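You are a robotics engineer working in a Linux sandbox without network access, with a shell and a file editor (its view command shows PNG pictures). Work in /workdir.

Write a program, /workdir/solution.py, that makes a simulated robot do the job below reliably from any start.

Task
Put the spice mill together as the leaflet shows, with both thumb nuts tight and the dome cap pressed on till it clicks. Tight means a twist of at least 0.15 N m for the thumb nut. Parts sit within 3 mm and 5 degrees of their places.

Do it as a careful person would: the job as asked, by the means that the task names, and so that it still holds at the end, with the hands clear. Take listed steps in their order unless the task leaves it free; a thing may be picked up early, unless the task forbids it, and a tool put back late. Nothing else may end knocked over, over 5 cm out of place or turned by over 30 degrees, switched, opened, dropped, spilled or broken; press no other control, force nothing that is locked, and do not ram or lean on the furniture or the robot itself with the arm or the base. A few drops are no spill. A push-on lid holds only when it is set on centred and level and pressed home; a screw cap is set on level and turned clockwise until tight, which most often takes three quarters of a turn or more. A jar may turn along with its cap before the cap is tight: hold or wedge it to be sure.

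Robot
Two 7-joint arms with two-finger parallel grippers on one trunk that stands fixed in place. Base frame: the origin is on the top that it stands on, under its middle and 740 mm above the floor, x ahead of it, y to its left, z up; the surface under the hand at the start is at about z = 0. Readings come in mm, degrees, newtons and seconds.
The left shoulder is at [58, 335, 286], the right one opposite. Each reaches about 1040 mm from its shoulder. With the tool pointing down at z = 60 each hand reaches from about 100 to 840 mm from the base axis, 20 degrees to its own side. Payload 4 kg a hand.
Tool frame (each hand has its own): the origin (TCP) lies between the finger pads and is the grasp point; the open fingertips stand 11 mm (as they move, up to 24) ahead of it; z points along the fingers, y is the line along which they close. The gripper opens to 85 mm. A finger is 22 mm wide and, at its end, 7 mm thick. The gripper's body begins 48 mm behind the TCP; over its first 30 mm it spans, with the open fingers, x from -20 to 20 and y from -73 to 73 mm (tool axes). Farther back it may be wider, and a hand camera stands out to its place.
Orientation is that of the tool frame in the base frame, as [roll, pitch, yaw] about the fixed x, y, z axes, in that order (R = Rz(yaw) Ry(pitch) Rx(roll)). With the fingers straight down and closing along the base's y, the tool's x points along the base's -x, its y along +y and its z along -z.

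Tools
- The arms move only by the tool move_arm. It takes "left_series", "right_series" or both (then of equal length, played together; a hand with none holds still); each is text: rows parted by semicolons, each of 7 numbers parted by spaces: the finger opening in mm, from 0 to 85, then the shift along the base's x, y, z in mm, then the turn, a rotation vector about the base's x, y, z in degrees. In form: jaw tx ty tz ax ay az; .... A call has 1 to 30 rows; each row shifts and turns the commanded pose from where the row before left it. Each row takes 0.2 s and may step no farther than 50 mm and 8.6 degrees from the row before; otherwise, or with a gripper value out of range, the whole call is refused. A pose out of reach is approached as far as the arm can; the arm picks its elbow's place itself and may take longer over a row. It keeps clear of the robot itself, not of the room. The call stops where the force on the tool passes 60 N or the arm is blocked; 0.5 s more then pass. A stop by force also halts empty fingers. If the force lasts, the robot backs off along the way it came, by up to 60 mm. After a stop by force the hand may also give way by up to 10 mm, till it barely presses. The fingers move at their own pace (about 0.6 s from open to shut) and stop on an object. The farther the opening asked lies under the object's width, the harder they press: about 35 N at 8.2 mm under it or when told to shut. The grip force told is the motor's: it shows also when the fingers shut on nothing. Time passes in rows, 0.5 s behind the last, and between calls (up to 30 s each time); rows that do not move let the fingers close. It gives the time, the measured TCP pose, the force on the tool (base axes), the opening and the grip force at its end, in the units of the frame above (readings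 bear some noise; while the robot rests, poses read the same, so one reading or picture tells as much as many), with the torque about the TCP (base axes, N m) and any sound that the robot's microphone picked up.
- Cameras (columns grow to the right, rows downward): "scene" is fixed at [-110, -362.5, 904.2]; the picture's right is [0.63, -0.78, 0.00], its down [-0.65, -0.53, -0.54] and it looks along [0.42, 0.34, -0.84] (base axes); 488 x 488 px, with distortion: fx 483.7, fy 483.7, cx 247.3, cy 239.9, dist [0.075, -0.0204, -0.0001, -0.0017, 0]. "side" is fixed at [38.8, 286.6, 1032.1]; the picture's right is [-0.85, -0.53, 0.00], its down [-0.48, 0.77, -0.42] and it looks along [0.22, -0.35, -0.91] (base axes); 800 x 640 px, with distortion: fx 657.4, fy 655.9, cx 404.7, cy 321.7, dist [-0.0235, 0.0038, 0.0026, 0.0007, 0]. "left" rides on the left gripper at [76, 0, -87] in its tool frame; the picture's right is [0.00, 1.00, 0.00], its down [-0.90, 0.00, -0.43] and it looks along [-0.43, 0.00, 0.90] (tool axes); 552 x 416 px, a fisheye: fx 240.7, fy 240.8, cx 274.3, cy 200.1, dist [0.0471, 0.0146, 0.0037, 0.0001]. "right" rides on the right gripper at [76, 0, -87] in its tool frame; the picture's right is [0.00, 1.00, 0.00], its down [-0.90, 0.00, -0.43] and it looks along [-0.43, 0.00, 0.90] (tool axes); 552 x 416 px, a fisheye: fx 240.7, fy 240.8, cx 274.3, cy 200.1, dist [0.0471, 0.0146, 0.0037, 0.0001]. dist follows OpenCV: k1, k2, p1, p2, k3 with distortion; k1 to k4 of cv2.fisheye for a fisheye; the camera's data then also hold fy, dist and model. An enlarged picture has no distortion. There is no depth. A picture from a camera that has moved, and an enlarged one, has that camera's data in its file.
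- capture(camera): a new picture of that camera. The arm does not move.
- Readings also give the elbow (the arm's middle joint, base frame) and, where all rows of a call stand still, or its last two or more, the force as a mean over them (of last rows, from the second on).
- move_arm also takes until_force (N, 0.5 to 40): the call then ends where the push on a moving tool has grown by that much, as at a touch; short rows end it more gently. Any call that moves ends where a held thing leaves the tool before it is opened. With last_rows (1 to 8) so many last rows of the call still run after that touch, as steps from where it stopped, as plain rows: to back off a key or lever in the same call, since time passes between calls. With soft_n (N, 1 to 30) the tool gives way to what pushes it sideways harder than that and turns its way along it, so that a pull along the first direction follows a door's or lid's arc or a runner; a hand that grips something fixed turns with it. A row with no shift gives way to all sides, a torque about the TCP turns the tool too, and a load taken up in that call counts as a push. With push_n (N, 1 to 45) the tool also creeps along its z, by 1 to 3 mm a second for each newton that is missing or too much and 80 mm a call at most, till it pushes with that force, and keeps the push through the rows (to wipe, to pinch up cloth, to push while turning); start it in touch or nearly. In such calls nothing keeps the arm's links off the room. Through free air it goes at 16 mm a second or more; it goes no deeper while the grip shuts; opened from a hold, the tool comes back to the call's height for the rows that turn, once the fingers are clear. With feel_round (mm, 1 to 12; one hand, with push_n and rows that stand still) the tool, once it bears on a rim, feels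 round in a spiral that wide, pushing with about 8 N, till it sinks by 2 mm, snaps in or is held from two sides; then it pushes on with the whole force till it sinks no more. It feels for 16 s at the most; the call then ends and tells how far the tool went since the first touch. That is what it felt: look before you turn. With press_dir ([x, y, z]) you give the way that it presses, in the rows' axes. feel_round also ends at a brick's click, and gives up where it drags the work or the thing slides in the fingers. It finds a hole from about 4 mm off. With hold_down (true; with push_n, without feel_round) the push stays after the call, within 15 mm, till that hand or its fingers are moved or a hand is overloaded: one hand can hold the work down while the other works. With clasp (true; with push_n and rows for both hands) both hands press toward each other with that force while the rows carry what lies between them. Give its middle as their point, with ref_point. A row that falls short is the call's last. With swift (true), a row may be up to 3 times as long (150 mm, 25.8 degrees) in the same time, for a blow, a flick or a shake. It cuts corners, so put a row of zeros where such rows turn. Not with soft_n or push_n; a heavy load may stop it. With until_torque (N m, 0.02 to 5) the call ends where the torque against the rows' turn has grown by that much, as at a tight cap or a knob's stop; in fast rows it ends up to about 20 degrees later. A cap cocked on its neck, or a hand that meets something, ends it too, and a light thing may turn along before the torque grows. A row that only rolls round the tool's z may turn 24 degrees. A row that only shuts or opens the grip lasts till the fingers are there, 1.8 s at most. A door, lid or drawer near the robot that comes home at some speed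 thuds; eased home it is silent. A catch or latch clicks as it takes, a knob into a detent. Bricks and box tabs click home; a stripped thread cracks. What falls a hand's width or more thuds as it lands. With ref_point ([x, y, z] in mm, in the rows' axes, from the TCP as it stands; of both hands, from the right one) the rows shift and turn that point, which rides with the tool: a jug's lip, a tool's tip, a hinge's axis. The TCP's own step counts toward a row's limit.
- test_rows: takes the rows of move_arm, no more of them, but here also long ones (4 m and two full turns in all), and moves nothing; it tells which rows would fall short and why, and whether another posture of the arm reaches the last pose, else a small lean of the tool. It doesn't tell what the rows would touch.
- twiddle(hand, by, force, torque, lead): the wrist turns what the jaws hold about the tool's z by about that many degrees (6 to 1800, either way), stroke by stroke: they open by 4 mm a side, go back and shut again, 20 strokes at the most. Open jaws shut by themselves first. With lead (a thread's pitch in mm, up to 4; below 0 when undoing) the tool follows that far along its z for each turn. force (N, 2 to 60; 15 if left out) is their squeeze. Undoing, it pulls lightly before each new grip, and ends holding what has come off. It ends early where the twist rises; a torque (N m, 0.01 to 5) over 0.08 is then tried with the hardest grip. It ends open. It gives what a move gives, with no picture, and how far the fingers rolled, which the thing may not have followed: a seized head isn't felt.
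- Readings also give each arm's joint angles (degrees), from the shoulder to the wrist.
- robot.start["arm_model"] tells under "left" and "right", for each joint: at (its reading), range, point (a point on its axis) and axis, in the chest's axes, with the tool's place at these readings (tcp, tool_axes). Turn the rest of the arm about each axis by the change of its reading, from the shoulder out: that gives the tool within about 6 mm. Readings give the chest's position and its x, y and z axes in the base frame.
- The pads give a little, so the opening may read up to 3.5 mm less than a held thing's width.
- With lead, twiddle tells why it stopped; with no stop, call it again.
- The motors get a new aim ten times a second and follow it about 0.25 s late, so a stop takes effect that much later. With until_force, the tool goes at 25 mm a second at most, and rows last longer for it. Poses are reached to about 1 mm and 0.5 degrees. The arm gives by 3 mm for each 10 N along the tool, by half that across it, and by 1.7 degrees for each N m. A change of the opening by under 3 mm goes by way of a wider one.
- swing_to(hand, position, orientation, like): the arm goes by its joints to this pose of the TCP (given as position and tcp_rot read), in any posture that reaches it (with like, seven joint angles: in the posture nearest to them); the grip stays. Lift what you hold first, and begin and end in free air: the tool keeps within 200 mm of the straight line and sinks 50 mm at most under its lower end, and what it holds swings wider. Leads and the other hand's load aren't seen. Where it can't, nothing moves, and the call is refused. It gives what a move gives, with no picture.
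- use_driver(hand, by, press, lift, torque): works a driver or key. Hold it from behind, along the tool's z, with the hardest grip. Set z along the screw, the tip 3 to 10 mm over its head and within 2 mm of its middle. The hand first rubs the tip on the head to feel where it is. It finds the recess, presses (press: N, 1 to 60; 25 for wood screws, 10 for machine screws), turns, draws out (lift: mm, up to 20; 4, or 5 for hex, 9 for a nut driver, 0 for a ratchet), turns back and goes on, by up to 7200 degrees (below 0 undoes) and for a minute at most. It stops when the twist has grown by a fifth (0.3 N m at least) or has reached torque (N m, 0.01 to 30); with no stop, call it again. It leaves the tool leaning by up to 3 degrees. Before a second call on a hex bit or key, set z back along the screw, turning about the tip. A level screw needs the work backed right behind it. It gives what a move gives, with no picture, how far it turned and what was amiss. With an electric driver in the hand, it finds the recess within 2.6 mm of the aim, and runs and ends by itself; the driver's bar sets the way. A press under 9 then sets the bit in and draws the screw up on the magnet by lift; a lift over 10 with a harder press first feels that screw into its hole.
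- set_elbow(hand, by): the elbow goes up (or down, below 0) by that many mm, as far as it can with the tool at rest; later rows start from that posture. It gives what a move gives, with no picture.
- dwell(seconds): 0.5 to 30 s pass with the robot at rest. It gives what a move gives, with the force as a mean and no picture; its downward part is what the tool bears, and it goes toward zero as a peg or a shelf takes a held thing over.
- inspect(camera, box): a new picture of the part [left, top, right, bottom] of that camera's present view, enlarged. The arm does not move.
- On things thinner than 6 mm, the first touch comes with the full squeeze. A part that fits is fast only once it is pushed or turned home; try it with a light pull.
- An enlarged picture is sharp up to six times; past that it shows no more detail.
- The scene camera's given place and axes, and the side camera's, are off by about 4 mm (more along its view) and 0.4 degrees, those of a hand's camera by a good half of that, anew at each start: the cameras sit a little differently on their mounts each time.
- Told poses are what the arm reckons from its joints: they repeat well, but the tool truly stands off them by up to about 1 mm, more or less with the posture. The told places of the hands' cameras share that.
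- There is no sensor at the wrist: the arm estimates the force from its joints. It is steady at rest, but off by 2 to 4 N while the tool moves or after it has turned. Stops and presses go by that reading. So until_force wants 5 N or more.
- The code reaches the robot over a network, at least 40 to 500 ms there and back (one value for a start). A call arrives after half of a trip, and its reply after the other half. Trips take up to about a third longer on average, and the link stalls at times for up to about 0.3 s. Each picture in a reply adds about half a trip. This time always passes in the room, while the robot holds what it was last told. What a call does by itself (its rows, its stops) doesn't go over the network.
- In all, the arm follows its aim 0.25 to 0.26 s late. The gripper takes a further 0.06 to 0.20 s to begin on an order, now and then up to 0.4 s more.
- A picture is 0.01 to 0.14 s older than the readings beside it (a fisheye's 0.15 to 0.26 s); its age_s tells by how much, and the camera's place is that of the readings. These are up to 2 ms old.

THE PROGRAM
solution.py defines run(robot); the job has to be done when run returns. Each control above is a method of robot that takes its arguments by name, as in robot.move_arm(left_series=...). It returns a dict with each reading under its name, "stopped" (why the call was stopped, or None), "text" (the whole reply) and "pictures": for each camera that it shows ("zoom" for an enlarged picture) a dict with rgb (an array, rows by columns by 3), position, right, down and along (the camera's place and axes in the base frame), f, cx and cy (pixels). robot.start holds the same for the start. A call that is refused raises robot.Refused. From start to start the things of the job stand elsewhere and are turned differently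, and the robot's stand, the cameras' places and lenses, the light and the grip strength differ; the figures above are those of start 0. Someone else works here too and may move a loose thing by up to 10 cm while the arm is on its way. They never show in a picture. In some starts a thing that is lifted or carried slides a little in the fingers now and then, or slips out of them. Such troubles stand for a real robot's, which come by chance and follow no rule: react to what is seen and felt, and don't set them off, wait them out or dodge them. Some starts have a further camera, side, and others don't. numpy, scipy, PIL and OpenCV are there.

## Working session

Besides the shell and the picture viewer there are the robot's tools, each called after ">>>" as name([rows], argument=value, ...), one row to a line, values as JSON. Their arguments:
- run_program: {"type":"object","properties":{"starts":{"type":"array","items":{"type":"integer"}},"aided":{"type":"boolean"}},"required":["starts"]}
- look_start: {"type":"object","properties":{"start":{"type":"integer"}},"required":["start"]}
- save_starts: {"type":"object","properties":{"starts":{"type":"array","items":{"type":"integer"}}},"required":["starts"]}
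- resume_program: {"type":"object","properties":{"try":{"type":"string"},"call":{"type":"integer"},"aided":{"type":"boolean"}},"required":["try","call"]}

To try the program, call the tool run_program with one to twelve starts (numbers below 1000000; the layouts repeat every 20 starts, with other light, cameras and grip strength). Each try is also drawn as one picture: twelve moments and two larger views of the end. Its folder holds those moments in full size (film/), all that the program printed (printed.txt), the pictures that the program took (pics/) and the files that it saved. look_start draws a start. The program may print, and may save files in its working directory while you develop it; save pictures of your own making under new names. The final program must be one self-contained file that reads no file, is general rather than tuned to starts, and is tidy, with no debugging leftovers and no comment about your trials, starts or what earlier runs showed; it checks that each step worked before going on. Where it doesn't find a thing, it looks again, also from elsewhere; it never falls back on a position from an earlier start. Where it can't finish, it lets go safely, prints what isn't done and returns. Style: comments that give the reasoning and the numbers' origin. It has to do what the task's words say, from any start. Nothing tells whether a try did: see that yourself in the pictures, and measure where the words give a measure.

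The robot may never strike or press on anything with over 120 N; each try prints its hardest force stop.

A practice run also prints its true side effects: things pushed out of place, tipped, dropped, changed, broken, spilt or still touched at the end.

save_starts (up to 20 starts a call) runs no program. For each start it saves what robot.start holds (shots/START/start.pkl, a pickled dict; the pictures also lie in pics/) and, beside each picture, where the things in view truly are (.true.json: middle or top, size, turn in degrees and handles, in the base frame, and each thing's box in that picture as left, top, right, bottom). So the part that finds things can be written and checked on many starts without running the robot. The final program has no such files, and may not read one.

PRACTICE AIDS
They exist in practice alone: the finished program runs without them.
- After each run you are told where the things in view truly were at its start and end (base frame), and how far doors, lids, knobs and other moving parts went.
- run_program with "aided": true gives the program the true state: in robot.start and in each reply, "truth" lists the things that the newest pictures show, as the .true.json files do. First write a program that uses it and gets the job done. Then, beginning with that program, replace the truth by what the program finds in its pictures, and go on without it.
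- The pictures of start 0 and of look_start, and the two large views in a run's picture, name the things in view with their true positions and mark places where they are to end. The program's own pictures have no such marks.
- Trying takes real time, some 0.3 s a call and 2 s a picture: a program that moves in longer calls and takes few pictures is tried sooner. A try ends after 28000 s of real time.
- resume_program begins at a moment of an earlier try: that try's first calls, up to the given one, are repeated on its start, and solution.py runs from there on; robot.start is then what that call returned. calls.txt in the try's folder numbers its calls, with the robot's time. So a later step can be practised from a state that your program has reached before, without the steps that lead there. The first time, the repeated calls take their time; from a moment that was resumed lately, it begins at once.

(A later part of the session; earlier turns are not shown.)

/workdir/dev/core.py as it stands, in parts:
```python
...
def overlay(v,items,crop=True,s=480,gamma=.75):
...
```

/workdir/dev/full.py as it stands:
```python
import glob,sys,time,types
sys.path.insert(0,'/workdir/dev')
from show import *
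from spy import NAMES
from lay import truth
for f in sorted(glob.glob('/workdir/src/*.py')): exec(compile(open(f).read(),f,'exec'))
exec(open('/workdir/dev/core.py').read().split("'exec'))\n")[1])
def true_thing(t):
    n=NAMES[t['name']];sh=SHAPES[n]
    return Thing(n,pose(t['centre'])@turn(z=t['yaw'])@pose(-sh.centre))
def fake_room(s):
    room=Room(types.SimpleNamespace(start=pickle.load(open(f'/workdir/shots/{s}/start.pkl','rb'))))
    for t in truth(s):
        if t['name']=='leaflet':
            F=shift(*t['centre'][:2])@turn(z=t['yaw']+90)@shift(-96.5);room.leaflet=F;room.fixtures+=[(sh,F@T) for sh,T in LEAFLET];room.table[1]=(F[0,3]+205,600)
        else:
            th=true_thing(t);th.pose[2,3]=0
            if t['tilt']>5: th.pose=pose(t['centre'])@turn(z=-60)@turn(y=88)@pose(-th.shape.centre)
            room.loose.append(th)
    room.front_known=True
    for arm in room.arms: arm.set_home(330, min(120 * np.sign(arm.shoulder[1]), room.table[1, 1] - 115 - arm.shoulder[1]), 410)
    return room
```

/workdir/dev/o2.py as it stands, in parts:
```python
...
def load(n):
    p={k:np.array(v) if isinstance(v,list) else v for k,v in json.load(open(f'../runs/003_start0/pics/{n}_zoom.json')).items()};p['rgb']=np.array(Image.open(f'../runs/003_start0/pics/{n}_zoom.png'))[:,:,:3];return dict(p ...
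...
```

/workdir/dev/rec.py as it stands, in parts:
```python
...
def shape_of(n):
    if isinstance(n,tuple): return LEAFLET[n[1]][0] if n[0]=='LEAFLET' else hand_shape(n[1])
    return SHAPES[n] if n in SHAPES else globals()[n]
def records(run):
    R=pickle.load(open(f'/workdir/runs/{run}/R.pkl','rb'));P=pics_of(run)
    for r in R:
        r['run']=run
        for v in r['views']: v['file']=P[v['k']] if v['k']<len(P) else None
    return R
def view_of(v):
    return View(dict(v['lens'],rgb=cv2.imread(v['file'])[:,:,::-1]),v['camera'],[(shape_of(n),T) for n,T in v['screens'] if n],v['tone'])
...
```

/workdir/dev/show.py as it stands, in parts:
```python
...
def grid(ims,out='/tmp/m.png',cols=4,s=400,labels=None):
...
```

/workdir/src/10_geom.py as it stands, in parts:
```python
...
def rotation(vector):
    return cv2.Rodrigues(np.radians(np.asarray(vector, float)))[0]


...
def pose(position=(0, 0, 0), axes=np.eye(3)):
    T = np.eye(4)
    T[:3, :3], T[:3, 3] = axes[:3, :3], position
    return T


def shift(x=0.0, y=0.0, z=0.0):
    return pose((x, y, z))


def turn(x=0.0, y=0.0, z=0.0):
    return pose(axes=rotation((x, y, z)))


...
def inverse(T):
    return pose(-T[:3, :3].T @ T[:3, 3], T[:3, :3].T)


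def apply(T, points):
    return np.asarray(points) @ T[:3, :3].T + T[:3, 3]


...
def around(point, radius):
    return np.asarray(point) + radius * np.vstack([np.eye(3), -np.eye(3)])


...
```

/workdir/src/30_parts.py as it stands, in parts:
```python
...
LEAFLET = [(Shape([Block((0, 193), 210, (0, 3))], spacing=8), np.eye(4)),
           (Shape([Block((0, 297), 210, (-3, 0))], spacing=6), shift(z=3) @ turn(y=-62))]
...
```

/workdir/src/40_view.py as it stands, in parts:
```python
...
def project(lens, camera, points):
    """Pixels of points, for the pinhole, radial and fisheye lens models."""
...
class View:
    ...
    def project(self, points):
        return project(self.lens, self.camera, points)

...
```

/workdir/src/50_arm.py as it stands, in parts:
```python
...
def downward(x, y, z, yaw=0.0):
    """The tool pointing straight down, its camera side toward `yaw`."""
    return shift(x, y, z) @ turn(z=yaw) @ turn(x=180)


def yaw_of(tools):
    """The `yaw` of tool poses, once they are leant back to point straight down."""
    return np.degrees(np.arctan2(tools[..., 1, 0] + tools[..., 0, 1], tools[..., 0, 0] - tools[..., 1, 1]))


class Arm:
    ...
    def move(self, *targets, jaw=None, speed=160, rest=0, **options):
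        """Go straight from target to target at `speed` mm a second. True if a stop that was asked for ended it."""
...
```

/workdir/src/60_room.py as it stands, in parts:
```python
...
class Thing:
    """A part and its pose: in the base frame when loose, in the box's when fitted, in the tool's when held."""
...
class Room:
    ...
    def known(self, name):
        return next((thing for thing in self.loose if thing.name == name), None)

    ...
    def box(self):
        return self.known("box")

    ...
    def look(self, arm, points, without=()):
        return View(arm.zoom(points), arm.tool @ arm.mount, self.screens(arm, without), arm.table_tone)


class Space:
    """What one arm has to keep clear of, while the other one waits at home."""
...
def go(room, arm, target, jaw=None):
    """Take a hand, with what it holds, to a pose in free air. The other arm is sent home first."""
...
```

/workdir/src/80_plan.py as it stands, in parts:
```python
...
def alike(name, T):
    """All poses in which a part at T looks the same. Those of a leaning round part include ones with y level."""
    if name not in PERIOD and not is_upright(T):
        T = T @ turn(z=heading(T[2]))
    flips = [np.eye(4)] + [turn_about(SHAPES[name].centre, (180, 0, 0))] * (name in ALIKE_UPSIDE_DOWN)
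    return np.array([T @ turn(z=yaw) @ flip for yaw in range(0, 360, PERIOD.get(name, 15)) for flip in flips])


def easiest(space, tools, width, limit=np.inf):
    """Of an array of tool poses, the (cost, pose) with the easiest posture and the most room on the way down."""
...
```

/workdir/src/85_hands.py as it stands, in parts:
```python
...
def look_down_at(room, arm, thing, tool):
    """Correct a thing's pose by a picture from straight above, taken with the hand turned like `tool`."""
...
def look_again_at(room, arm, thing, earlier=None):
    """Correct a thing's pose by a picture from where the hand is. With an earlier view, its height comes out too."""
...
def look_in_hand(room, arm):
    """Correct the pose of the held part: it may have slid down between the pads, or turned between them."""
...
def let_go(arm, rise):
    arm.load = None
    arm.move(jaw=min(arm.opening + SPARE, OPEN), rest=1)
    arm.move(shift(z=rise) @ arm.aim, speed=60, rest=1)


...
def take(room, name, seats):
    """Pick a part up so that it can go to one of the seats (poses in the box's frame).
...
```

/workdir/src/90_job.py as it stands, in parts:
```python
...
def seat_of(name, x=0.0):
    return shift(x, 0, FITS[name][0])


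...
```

```bash
cd /workdir && f=runs/023_start7/log.txt; sed -n '/STEP fit the crank/,/STEP put/p' $f | sed -n '/feel_onto/,$p' | sed 's/| q.*//; s/stopped in.*FORCE.*/STOP/' | cut -c1-150; grep -B1 "FIT square" runs/023*/log.txt | grep inspect | cut -c1-32;  tail -5 $f | cut -c1-80; cd dev; cat > /tmp/v.py <<'EOF'
import sys;sys.path.insert(0,'/workdir/dev')
from rec import *
R=records('023_start7');ims=[]
for r in R:
    if r['who']=='check_seated' or r is R[-1]:
        print(r['name'],[(NAMES.get(t['name']),t['centre'][2],t['tilt'],t['yaw']) for t in r['truth'] if NAMES.get(t['name']) in('crank','spindle','collar','cap',r['name'])])
print([t for t in R[-1]['truth'] if 'crank' in t['name']])
for r in [[r for r in R if r['who']=='square_yaw'][-1],[r for r in R if r['who']=='check_seated' and r['name']=='crank'][0]]:
    ims.append(overlay(view_of(r['views'][0]),[(shape_of(r['name']),r['r'][0])]))
R=records('023_start0')
for r in [[r for r in R if r['who']=='square_yaw'][0],[r for r in R if r['who']=='look_in_hand' and r['name']=='crank'][9]]:
    ims.append(overlay(view_of(r['views'][0]),[(shape_of(r['name']),r['r'][0])]))
grid(ims,s=480,cols=4,labels='abcd')
EOF
python /tmp/v.py
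```

```text
> feel_onto
350 mo r  t1002 319.9,53.5,190.8 179.9,-1.5,-135.2 F-0.2,1.1,-0.9 Mz0.23 w16/35  
351 mo r until_force=6.0 t1008 320,54.4,162.5 179.9,-1.6,-135.2 F0.4,-0.8,2.4 Mz0.19 w16/34 STOP
352 mo r  t1013 329.9,34.3,164.1 180,-1.5,-173 F0.1,-0.7,0.3 Mz-0.09 w16/35  
353 mo r  t1014 329.8,34.4,164.1 180,-1.5,-173 F0.4,-0.8,0.5 Mz-0.08 w26/0  
354 mo r  t1016 329.8,34.3,189.5 179.9,-1.5,-173 F0.9,-0.7,-0.7 Mz-0.27 w26/0  
355 inspect {'camera': 'right', 'box': [196, 71, 353, 229]}
  FIT look_again_at box 1 0.96 [0.29 0.67 0.  ] [-0. -0. -0.] err[ 0.3  0.9 -0.8] yaw7 tilt0
356 inspect {'camera': 'right', 'box': [182, 126, 366, 310]}
  FIT check_seated crank 1 0.71 [ 0.05  1.14 -4.1 ] [-0.8  2.8  2.2] err[-3.1  0.1 -0.9] yaw9 tilt9
STEP put the dome cap on call 356 cpu 39 t1016
runs/023_start0/log.txt-349 insp
runs/023_start0/log.txt-497 insp
runs/023_start0/log.txt-643 insp
runs/023_start7/log.txt-345 insp
PRINT Trying to press the dome cap home: the cap didn't click.
PRINT Not done: press the dome cap home
396 mo l  t1099 388.9,451.5,396.8 179.7,0.4,20.3 F-0.9,-1.5,-1.8 Mz-0.16 w0/28  
397 sw l  t1100 389.7,450,410.3 -179.8,0.1,20.2 F-0.5,-1.3,-2.1 Mz-0.23 w0/28  |
END cpu 41
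drawer [('drawer', 30.0, 0, 8.0), ('spindle', 54.0, 0, 151.0), ('collar', 11.0, 0, 77.0), ('crank', 19.0, 0, -121.0), ('cap', 9.0, 0, 95.0)]
ring [('ring', 62.0, 0, 34.0), ('spindle', 54.0, 0, 151.0), ('collar', 11.0, 0, 77.0), ('crank', 19.0, 0, -121.0), ('cap', 9.0, 0, 95.0)]
spindle [('spindle', 100.0, 0, 138.0), ('collar', 11.0, 0, 77.0), ('crank', 19.0, 0, -121.0), ('cap', 9.0, 0, 95.0)]
hopper [('spindle', 100.0, 0, 138.0), ('hopper', 82.0, 0, 48.0), ('collar', 11.0, 0, 77.0), ('crank', 19.0, 0, -121.0), ('cap', 9.0, 0, 95.0)]
bridge [('spindle', 100.0, 0, 138.0), ('bridge', 110.0, 0, -172.0), ('collar', 11.0, 0, 77.0), ('crank', 19.0, 0, -121.0), ('cap', 9.0, 0, 95.0)]
nut [('spindle', 100.0, 0, 138.0), ('collar', 11.0, 0, 77.0), ('crank', 19.0, 0, -121.0), ('nut', 7.0, 0, 111.0), ('nut', 126.0, 0, -173.0), ('cap', 9.0, 0, 95.0)]
nut [('spindle', 100.0, 0, 137.0), ('collar', 11.0, 0, 77.0), ('crank', 19.0, 0, -121.0), ('nut', 7.0, 0, 111.0), ('nut', 121.0, 0, 155.0), ('cap', 9.0, 0, 95.0)]
nut [('spindle', 100.0, 0, 137.0), ('collar', 11.0, 0, 77.0), ('crank', 19.0, 0, -121.0), ('nut', 126.0, 0, 159.0), ('nut', 121.0, 0, 155.0), ('cap', 9.0, 0, 95.0)]
nut [('spindle', 100.0, 0, 138.0), ('collar', 11.0, 0, 77.0), ('crank', 19.0, 0, -121.0), ('nut', 121.0, 0, 134.0), ('nut', 121.0, 0, 155.0), ('cap', 9.0, 0, 95.0)]
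collar [('spindle', 100.0, 0, 138.0), ('collar', 125.0, 0, 79.0), ('crank', 19.0, 0, -121.0), ('cap', 9.0, 0, 95.0)]
crank [('spindle', 100.0, 1, 100.0), ('collar', 125.0, 0, 79.0), ('crank', 152.0, 9, 9.0), ('cap', 9.0, 0, 95.0)]
cap [('spindle', 100.0, 1, 99.0), ('collar', 125.0, 0, 79.0), ('crank', 152.0, 8, 9.0), ('cap', 156.0, 1, 177.0)]
box [('box', 62.0, 0, 7.0), ('spindle', 100.0, 1, 99.0), ('collar', 125.0, 0, 79.0), ('crank', 152.0, 8, 9.0), ('cap', 156.0, 1, 177.0)]
[{'name': 'mill crank', 'centre': [332.0, 35.0, 152.0], 'size': [84.0, 23.0, 38.0], 'yaw': 9.0, 'tilt': 8, 'foot_top_z': [127.0, 177.0]}]
```

View /tmp/m.png

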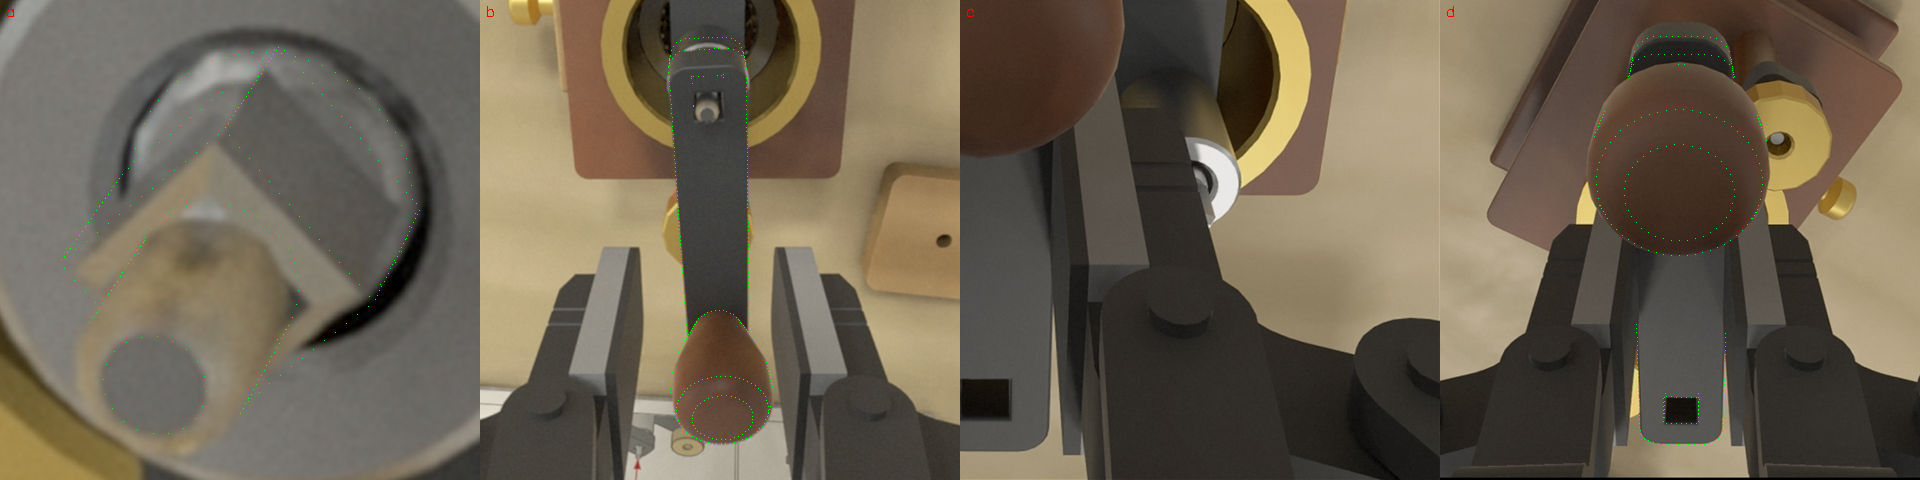

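```bash
cd /workdir && cat > /tmp/x0.py <<'EOF'
def tr(tag,*names):
    arm_=room.arms[1];robot.capture(camera='scene')
    log('X',tag,[(t['name'].split()[-1],t['centre'],t['yaw'],t['tilt'],t['foot_top_z']) for t in robot.truth if any(n in t['name'] and 'holder' not in t['name'] for n in names or ('crank','spindle'))])
L,R=room.arms
for a in room.arms: a.aim=a.tool.copy()
L.aim=L.home.copy()
room.loose.remove(room.known('crank'))
R.jaw=0
EOF
cat /tmp/x0.py - > /tmp/x1.py <<'EOF'
tr('start')
R.move(downward(*R.aim[:3,3],yaw_of(R.aim)),rest=2);tr('level')
R.move(rest=10,push_n=8);tr('push8')
R.move(rest=10,push_n=16);tr('push16')
R.move(jaw=26,rest=2);R.move(shift(z=30)@R.aim);tr('free')
yaw=yaw_of(R.aim);c=room.box.pose[:3,3]
R.move(downward(c[0],c[1],190,yaw),jaw=8,rest=2)
R.move(downward(c[0],c[1],165,yaw),speed=10,rest=1,until_force=6);tr('touch')
R.move(rest=10,push_n=25);tr('push25')
R.move(shift(z=30)@R.aim,speed=20);tr('free')
EOF
echo "023_start7 331 /tmp/x1.py" > dev/resume.txt
```

```text
(no output)
```

>>> resume_program(try="023_start7", call=351, aided=true)

```text
start 7: the program ran to its end; ended at 1028 s after 17 calls; force stops 0; side effects: none; picture: runs/024_start7/film.png
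truly, at the start (base frame, mm): wooden mill box middle [297.0, 27.0, 62.0], turned 8.0 degrees; little mill drawer middle [291.0, -133.0, 18.0], turned -88.0 degrees; grinding ring middle [117.0, 224.0, 10.0], turned -24.0 degrees; grinding spindle middle [242.0, 134.0, 54.0], turned 151.0 degrees; brass hopper middle [265.0, 252.0, 22.0], turned 76.0 degrees; bearing bridge middle [534.0, 270.0, 5.0], turned -156.0 degrees; steel collar middle [408.0, -71.0, 11.0], turned 77.0 degrees; mill crank middle [451.0, -146.0, 19.0], turned -121.0 degrees; thumb nut middle [431.0, -424.0, 7.0], turned 111.0 degrees; thumb nut middle [317.0, -235.0, 7.0], turned 154.0 degrees; dome cap middle [224.0, -229.0, 9.0], turned 95.0 degrees; spindle holder middle [390.0, 150.0, 8.0], turned -90.0 degrees; leaflet middle [608.0, -24.0, 133.0], turned -87.0 degrees
truly, at the end (base frame, mm): wooden mill box middle [297.0, 30.0, 62.0], turned 7.0 degrees; little mill drawer middle [298.0, 10.0, 30.0], turned 7.0 degrees; grinding ring middle [297.0, 30.0, 62.0], turned 33.0 degrees; grinding spindle middle [296.0, 30.0, 101.0], turned 135.0 degrees; brass hopper middle [296.0, 31.0, 82.0], turned 47.0 degrees; bearing bridge middle [296.0, 30.0, 109.0], turned -172.0 degrees; steel collar middle [297.0, 31.0, 125.0], turned 79.0 degrees; mill crank middle [321.0, 56.0, 152.0], turned 45.0 degrees; thumb nut middle [338.0, 35.0, 121.0], turned 134.0 degrees; thumb nut middle [255.0, 24.0, 121.0], turned 155.0 degrees; dome cap middle [224.0, -229.0, 9.0], turned 95.0 degrees; spindle holder middle [390.0, 150.0, 8.0], turned -90.0 degrees; leaflet middle [608.0, -24.0, 133.0], turned -87.0 degrees
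```

```bash
cd /workdir; cat > lx.sh <<'EOF'
#!/bin/sh
cat /workdir/runs/$1*/log.txt | grep -v -E "^[0-9]+ (inspect|capture)" | sed 's/| q.*//; s/stopped in.*FORCE.*/STOP/; s/\.0\([],]\)/\1/g' | cut -c1-${2:-200}
EOF
chmod +x lx.sh; ./lx.sh 024
```

```text
X start [('spindle', [296, 30, 100], 138, 0, [46, 154]), ('crank', [320, 53, 155], 45, 1, [135, 175])]
333 mo r  t1009 320.1,54,163.2 179.8,-0.2,-135.2 F1,-0.8,3.1 Mz0.09 w16/34  
X level [('spindle', [296, 30, 100], 138, 0, [46, 154]), ('crank', [320, 53, 156], 45, 0, [137, 175])]
335 mo r push_n=8 t1012 319.7,54.7,162.6 -179.9,-0.1,-135.2 F0.8,-1.1,6.7 Mz0.09 w16/35  
X push8 [('spindle', [296, 30, 100], 138, 0, [46, 154]), ('crank', [320, 54, 156], 45, 1, [136, 175])]
337 mo r push_n=16 t1016 320,54.6,155.6 -179.8,0.2,-135.1 F2.2,-0.9,14.6 Mz0.19 w16/35  
X push16 [('spindle', [296, 30, 100], 137, 1, [46, 154]), ('crank', [322, 56, 150], 45, 11, [123, 177])]
339 mo r  t1018 320,54.4,155.8 -179.9,0.2,-135.2 F1.5,-0.5,0.1 Mz0.02 w26/0  
340 mo r  t1018 320.1,54,178.9 -179.9,0.3,-135.2 F0.5,-0.6,-1 Mz-0.1 w26/0  
X free [('spindle', [296, 30, 101], 135, 1, [46, 155]), ('crank', [322, 56, 152], 45, 9, [126, 177])]
342 mo r  t1020 296.8,29.5,182.6 179.8,-0.1,-135.2 F1.1,0.9,1.4 Mz0.01 w7.6/0  
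343 mo r until_force=6 t1022 296.1,29.7,170.3 179.8,-0.2,-135.2 F0.6,-0.8,1.9 Mz0.12 w7.6/0 STOP
X touch [('spindle', [296, 30, 101], 135, 1, [46, 155]), ('crank', [321, 55, 155], 45, 2, [134, 176])]
345 mo r push_n=25 t1026 296,30.1,169.8 179.9,-0.1,-135.1 F-3.1,-6.5,24.8 Mz0.14 w8/0  
X push25 [('spindle', [297, 30, 100], 135, 1, [46, 155]), ('crank', [321, 55, 156], 45, 1, [136, 175])]
347 mo r  t1028 296.5,29.6,189.2 179.8,-0.1,-135.2 F-0.9,-1.4,-2.7 Mz0.01 w7.6/0  
X free [('spindle', [296, 30, 101], 135, 1, [46, 155]), ('crank', [321, 56, 152], 45, 8, [127, 177])]
END cpu 1
```

```bash
cd /workdir && ls pics | head -30; ls runs/002_start0/pics | head -40 | tr '\n' ' '; ls runs/023_start7/film
```

```text
000_left.json 000_left.png 000_right.json 000_right.png 000_scene.json 000_scene.png 000_side.json 000_side.png 002_zoom.json 002_zoom.png 003_zoom.json 003_zoom.png 004_zoom.json 004_zoom.png 005_zoom.json 005_zoom.png 006_zoom.json 006_zoom.png 007_zoom.json 007_zoom.png 008_zoom.json 008_zoom.png 009_zoom.json 009_zoom.png 010_zoom.json 010_zoom.png 00_0s.png
01_40s.png
02_83s.png
03_117s.png
04_157s.png
05_201s.png
06_293s.png
07_367s.png
08_460s.png
09_660s.png
10_976s.png
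11_1100s.png
```

```bash
cd /workdir && cat /tmp/x0.py - > /tmp/x1.py <<'EOF'
R.move(jaw=26,rest=2);R.move(shift(z=60)@R.aim)
B=room.leaflet@LEAFLET[1][1]
R.move(downward(300,-24,250,180+45),jaw=85)
go(room,R,downward(330,-24,200,0)@turn(y=45))
ims=[]
for u in(45,135):
  row=[]
  for y in(155,52,-52,-155):
    q=apply(B,[(u+52,y+55,0),(u+52,y-55,0),(u-48,y-55,0),(u-48,y+55,0)])
    v=room.look(R,q);H=cv2.getPerspectiveTransform(np.float32(v.project(q)),np.float32([(0,0),(480,0),(480,436),(0,436)]))
    row.append(cv2.warpPerspective(v.rgb,H,(480,436)))
  ims.insert(0,np.hstack(row))
cv2.imwrite('leaf.png',np.vstack(ims)[:,:,::-1])
EOF
```

```text
(no output)
```

>>> resume_program(try="023_start7", call=351, aided=true)

```text
start 7: the program ran to its end; ended at 1022 s after 13 calls; force stops 0; side effects: none; picture: runs/025_start7/film.png
truly, at the start (base frame, mm): wooden mill box middle [297.0, 27.0, 62.0], turned 8.0 degrees; little mill drawer middle [291.0, -133.0, 18.0], turned -88.0 degrees; grinding ring middle [117.0, 224.0, 10.0], turned -24.0 degrees; grinding spindle middle [242.0, 134.0, 54.0], turned 151.0 degrees; brass hopper middle [265.0, 252.0, 22.0], turned 76.0 degrees; bearing bridge middle [534.0, 270.0, 5.0], turned -156.0 degrees; steel collar middle [408.0, -71.0, 11.0], turned 77.0 degrees; mill crank middle [451.0, -146.0, 19.0], turned -121.0 degrees; thumb nut middle [431.0, -424.0, 7.0], turned 111.0 degrees; thumb nut middle [317.0, -235.0, 7.0], turned 154.0 degrees; dome cap middle [224.0, -229.0, 9.0], turned 95.0 degrees; spindle holder middle [390.0, 150.0, 8.0], turned -90.0 degrees; leaflet middle [608.0, -24.0, 133.0], turned -87.0 degrees
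truly, at the end (base frame, mm): wooden mill box middle [296.0, 30.0, 62.0], turned 7.0 degrees; little mill drawer middle [298.0, 10.0, 30.0], turned 7.0 degrees; grinding ring middle [297.0, 30.0, 62.0], turned 33.0 degrees; grinding spindle middle [296.0, 30.0, 100.0], turned 136.0 degrees; brass hopper middle [296.0, 31.0, 82.0], turned 48.0 degrees; bearing bridge middle [296.0, 30.0, 109.0], turned -172.0 degrees; steel collar middle [297.0, 30.0, 125.0], turned 79.0 degrees; mill crank middle [321.0, 56.0, 152.0], turned 46.0 degrees; thumb nut middle [338.0, 35.0, 121.0], turned 134.0 degrees; thumb nut middle [255.0, 24.0, 121.0], turned 155.0 degrees; dome cap middle [224.0, -229.0, 9.0], turned 95.0 degrees; spindle holder middle [390.0, 150.0, 8.0], turned -90.0 degrees; leaflet middle [608.0, -24.0, 133.0], turned -87.0 degrees
```

View /workdir/runs/025_start7/leaf.png

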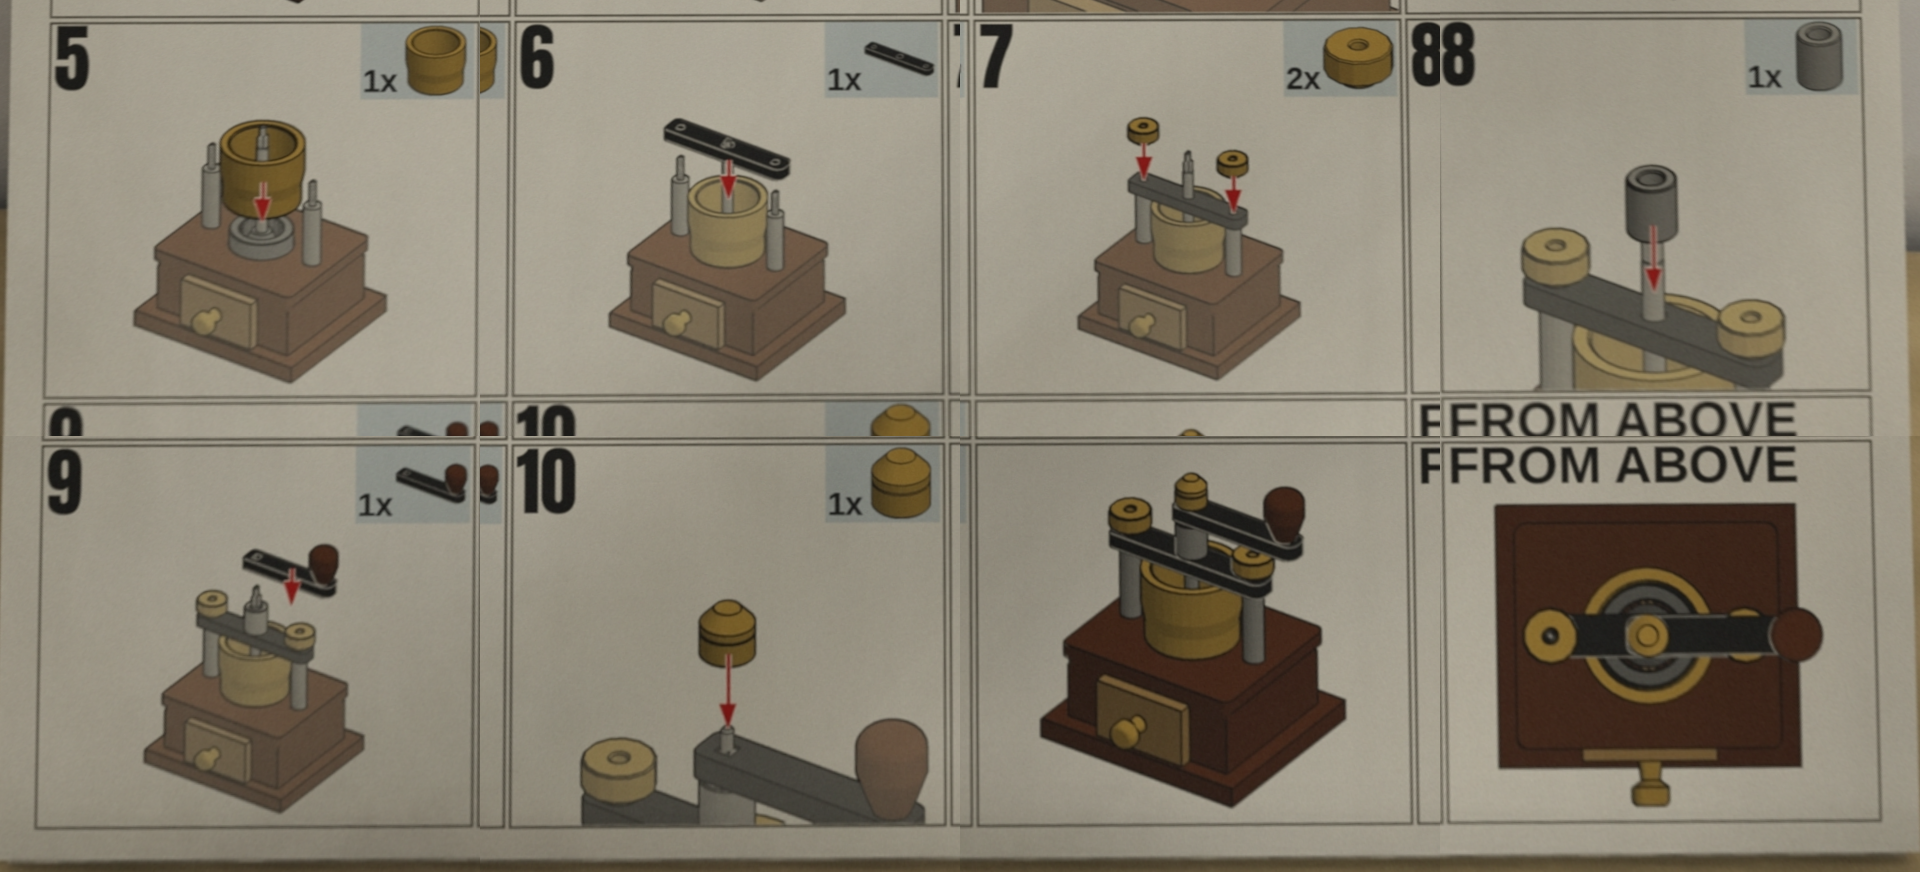

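```bash
cd /workdir && grep -l snap runs/*/log.txt runs/*/printed.txt; for f in $(grep -l snap runs/0[01]*/log.txt); do grep -B7 -A12 snap $f | cut -c1-140; grep -E "TRUTH.*(crank|spindle|collar)" $f | tail -8; done; ls runs/023_start7
```

```text
runs/009_start14/log.txt
runs/023_start7/log.txt
   TRUTH dome cap 50.0 -95.0 49.0 130.0 0 40.0 57.0
149 mo l  t467 350.5,-22,190 -179.9,-0.2,-40.8 F-0.2,0.1,3.2 Mz0.07 w17.6/26  | q 38,28,-18,94,10,59,-18
   TRUTH dome cap 351.0 -22.0 175.0 163.0 0 167.0 184.0
151 mo l until_force=6 t470 349.5,-22.7,170.9 180,-0.2,-40.9 F-1.4,-1.6,-1.1 Mz0 w17.6/26 stopped in row 5 (left hand): FORCE; .. line, as f
   left to go 0.40000000000006253
   TRUTH grinding spindle 350.0 -23.0 100.0 -105.0 1 46.0 154.0
   TRUTH dome cap 350.0 -22.0 156.0 163.0 0 148.0 165.0
153 mo l push_n=20 t474 349.6,-23.9,167.1 -180,-0.8,-40.9 F-1.5,3.2,19.4 Mz-0.06 w17.6/26 heard: snap | q 38,29,-18,97,11,55,-19
   TRUTH grinding spindle 350.0 -24.0 100.0 -105.0 1 46.0 154.0
   TRUTH bearing bridge 350.0 -24.0 109.0 74.0 0 105.0 114.0
   TRUTH steel collar 350.0 -24.0 125.0 7.0 0 114.0 136.0
   TRUTH dome cap 351.0 -25.0 155.0 162.0 1 146.0 164.0
155 mo l push_n=35 t477 350.5,-24.8,158.5 180,-1.1,-40.9 F-5.3,4.5,34.5 Mz-0.1 w17.6/26  | q 39,30,-18,98,11,53,-20
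157 mo l  t480 350.4,-24.6,158.9 180,-1.1,-40.9 F-1.7,0.6,2.4 Mz-0.12 w30/0  | q 39,30,-18,98,11,53,-20
158 mo l  t481 349.6,-21.6,200 180,-0.1,-40.9 F0.8,-1.2,-3.5 Mz-0.03 w30/0  | q 38,27,-18,94,10,61,-18
   TRUTH grinding spindle 350.0 -24.0 100.0 -105.0 0 47.0 154.0
   TRUTH steel collar 350.0 -24.0 125.0 8.0 0 114.0 136.0
   TRUTH dome cap 350.0 -24.0 155.0 162.0 0 147.0 164.0
160 inspect {'camera': 'left', 'box': [227, 126, 330, 229]}
161 mo l  t486 428.3,333.3,310.4 179.8,1.2,0 F-1.3,1.7,-0.5 Mz0.02 w30/0  | q 0,10,0,95,0,76,1
   TRUTH mill crank 341.0 -53.0 181.0 -107.0 5 158.0 204.0
   TRUTH mill crank 341.0 -53.0 170.0 -107.0 5 148.0 193.0
   TRUTH mill crank 336.0 -292.0 11.0 53.0 82 -3.0 25.0
   TRUTH grinding spindle 350.0 -23.0 100.0 -105.0 1 46.0 154.0
   TRUTH grinding spindle 350.0 -24.0 100.0 -105.0 1 46.0 154.0
   TRUTH steel collar 350.0 -24.0 125.0 7.0 0 114.0 136.0
   TRUTH grinding spindle 350.0 -24.0 100.0 -105.0 0 47.0 154.0
   TRUTH steel collar 350.0 -24.0 125.0 8.0 0 114.0 136.0
R.pkl
S.pkl
calls.txt
film
film.png
log.txt
pics
printed.txt
solution.py
```

```bash
cd /workdir && cat >> /tmp/x0.py <<'EOF'
IMS=[]
def side(arm,az):
    top=room.box.pose[:3,3]+(0,0,143);d=rotation(az*Z)@X
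    T=downward(0,0,0,az)@turn(y=-55);e=(T@arm.mount)[:3,3]
    T=pose(top+d*150+(0,0,12)-e)@T
    go(room,arm,T,jaw=85)
def snap_(arm):
    v=room.look(arm,around(room.box.pose[:3,3]+(0,0,143),28));IMS.append(cv2.resize(v.rgb,(600,600)));cv2.imwrite('side.png',(255*(np.hstack(IMS)[:,:,::-1]/255.)**.7).astype(np.uint8))
EOF
cat /tmp/x0.py - > /tmp/x1.py <<'EOF'
R.move(jaw=26,rest=2);R.move(shift(z=60)@R.aim)
room.fitted.append(Thing('crank',seat_of('crank')@turn(z=38)))
seat=seat_of('cap');arm=take(room,'cap',alike('cap',seat))
_,tool=easiest(Space(room,arm),room.box.pose@alike('cap',seat)@inverse(arm.load.pose),18)
goal=inverse(room.box.pose)@tool@arm.load.pose
view=look_down_at(room,arm,room.box,tool)
go(room,arm,shift(z=15)@room.box.pose@goal@inverse(arm.load.pose));look_again_at(room,arm,room.box,view);look_in_hand(room,arm)
log('X here')
for dz in(3,1.5,0,-1.5,-3,-4.5,-6):
    arm.move(shift(z=dz)@room.box.pose@goal@inverse(arm.load.pose),speed=6,rest=3);tr(dz,'crank','spindle','cap')
let_go(arm,40);tr('free','crank','spindle','cap')
side(R,-45);snap_(R)
EOF
```

```text
(no output)
```

>>> resume_program(try="023_start7", call=351, aided=true)

```text
start 7: the program ran to its end; ended at 1095 s after 43 calls; force stops 0; side effects: none; picture: runs/026_start7/film.png
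truly, at the start (base frame, mm): wooden mill box middle [297.0, 27.0, 62.0], turned 8.0 degrees; little mill drawer middle [291.0, -133.0, 18.0], turned -88.0 degrees; grinding ring middle [117.0, 224.0, 10.0], turned -24.0 degrees; grinding spindle middle [242.0, 134.0, 54.0], turned 151.0 degrees; brass hopper middle [265.0, 252.0, 22.0], turned 76.0 degrees; bearing bridge middle [534.0, 270.0, 5.0], turned -156.0 degrees; steel collar middle [408.0, -71.0, 11.0], turned 77.0 degrees; mill crank middle [451.0, -146.0, 19.0], turned -121.0 degrees; thumb nut middle [431.0, -424.0, 7.0], turned 111.0 degrees; thumb nut middle [317.0, -235.0, 7.0], turned 154.0 degrees; dome cap middle [224.0, -229.0, 9.0], turned 95.0 degrees; spindle holder middle [390.0, 150.0, 8.0], turned -90.0 degrees; leaflet middle [608.0, -24.0, 133.0], turned -87.0 degrees
truly, at the end (base frame, mm): wooden mill box middle [297.0, 30.0, 62.0], turned 7.0 degrees; little mill drawer middle [298.0, 10.0, 30.0], turned 7.0 degrees; grinding ring middle [297.0, 30.0, 62.0], turned 33.0 degrees; grinding spindle middle [297.0, 30.0, 100.0], turned 139.0 degrees; brass hopper middle [296.0, 31.0, 82.0], turned 48.0 degrees; bearing bridge middle [296.0, 30.0, 109.0], turned -172.0 degrees; steel collar middle [297.0, 30.0, 125.0], turned 79.0 degrees; mill crank middle [320.0, 57.0, 154.0], turned 48.0 degrees; thumb nut middle [338.0, 35.0, 121.0], turned 134.0 degrees; thumb nut middle [255.0, 24.0, 121.0], turned 155.0 degrees; dome cap middle [297.0, 31.0, 155.0], turned 42.0 degrees; spindle holder middle [390.0, 150.0, 8.0], turned -90.0 degrees; leaflet middle [608.0, -24.0, 133.0], turned -87.0 degrees
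```

```bash
cd /workdir; ./lx.sh 026 | sed -n '/X here/,$p'
```

```text
X here
352 mo l  t1061 297.3,28.8,176.4 179.5,-0.1,-127.5 F-0.3,1.4,1 Mz0.32 w17.6/35  
X 3 [('spindle', [297, 30, 100], 137, 1, [46, 154]), ('crank', [321, 55, 152], 47, 8, [127, 177]), ('cap', [297, 29, 159], 42, 0, [150, 167])]
354 mo l  t1062 297,28.9,175.2 179.6,-0.1,-127.5 F0.2,1.2,1.2 Mz0.32 w17.6/35  
X 1.5 [('spindle', [297, 29, 100], 139, 1, [46, 154]), ('crank', [321, 56, 152], 49, 8, [127, 177]), ('cap', [297, 29, 158], 42, 0, [149, 166])]
356 mo l  t1064 297.2,28.6,173.9 179.6,-0.2,-127.5 F0.3,1.1,3.1 Mz0.41 w17.6/34  
X 0 [('spindle', [297, 29, 100], 139, 1, [46, 154]), ('crank', [320, 56, 152], 49, 8, [127, 177]), ('cap', [297, 29, 156], 42, 0, [148, 165])]
358 mo l  t1066 297.3,28.3,173.7 179.6,-0.1,-127.5 F-0.1,1,5.6 Mz0.39 w17.6/34  
X -1.5 [('spindle', [296, 29, 100], 139, 0, [46, 154]), ('crank', [320, 55, 152], 49, 7, [128, 176]), ('cap', [297, 29, 156], 42, 0, [148, 165])]
360 mo l  t1068 297.3,28.5,173.6 179.7,-0.2,-127.5 F-0.2,0.4,7.4 Mz0.41 w17.6/35  
X -3 [('spindle', [297, 29, 100], 139, 0, [46, 154]), ('crank', [320, 55, 152], 49, 7, [128, 176]), ('cap', [297, 29, 156], 42, 0, [147, 165])]
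362 mo l  t1070 297.3,28.5,172.6 179.6,-0.2,-127.5 F-2,0.9,9.9 Mz0.37 w17.6/35 heard: snap 
X -4.5 [('spindle', [297, 29, 100], 139, 1, [46, 154]), ('crank', [320, 55, 154], 49, 3, [133, 176]), ('cap', [297, 29, 155], 42, 1, [146, 164])]
364 mo l  t1072 297.2,28.4,172.6 179.8,-0.1,-127.5 F-2.2,1.3,15.2 Mz0.38 w17.6/34  
X -6 [('spindle', [297, 29, 100], 139, 1, [46, 154]), ('crank', [320, 55, 154], 49, 3, [133, 176]), ('cap', [297, 29, 155], 42, 1, [146, 164])]
366 mo l  t1074 297.2,28.7,172.6 179.6,-0.1,-127.5 F-1,-0.2,0.1 Mz0.29 w27.6/0  
367 mo l  t1075 296.2,29.3,206.7 179.8,-0.2,-127.6 F-0.7,0.8,-1.5 Mz0.02 w27.6/0  
X free [('spindle', [297, 30, 100], 139, 1, [46, 154]), ('crank', [320, 57, 154], 48, 4, [132, 176]), ('cap', [297, 31, 155], 42, 1, [147, 164])]
369 mo l  t1082 404.6,411.4,377.7 179.7,0,5.9 F0.5,-1,-3.6 Mz-0.02 w27.6/0  
370 mo l  t1084 390.7,450.1,409.4 179.7,-0.4,19.7 F0.1,-1.7,-2.7 Mz0.36 w27.6/0  
371 sw l  t1085 389.8,449.6,410.2 179.8,0.1,20.1 F0.3,0.7,-3.9 Mz0.35 w27.6/0  
372 mo r  t1092 323.6,2.4,210.1 179.6,55.1,-45.4 F0,-1.3,-1.8 Mz-0.02 w85.2/0  
373 mo r until_force=12.0 t1094 323.1,2.5,168.2 179.6,55.2,-45.4 F0.8,-1,3.2 Mz0.11 w85.2/0  
END cpu 3
```

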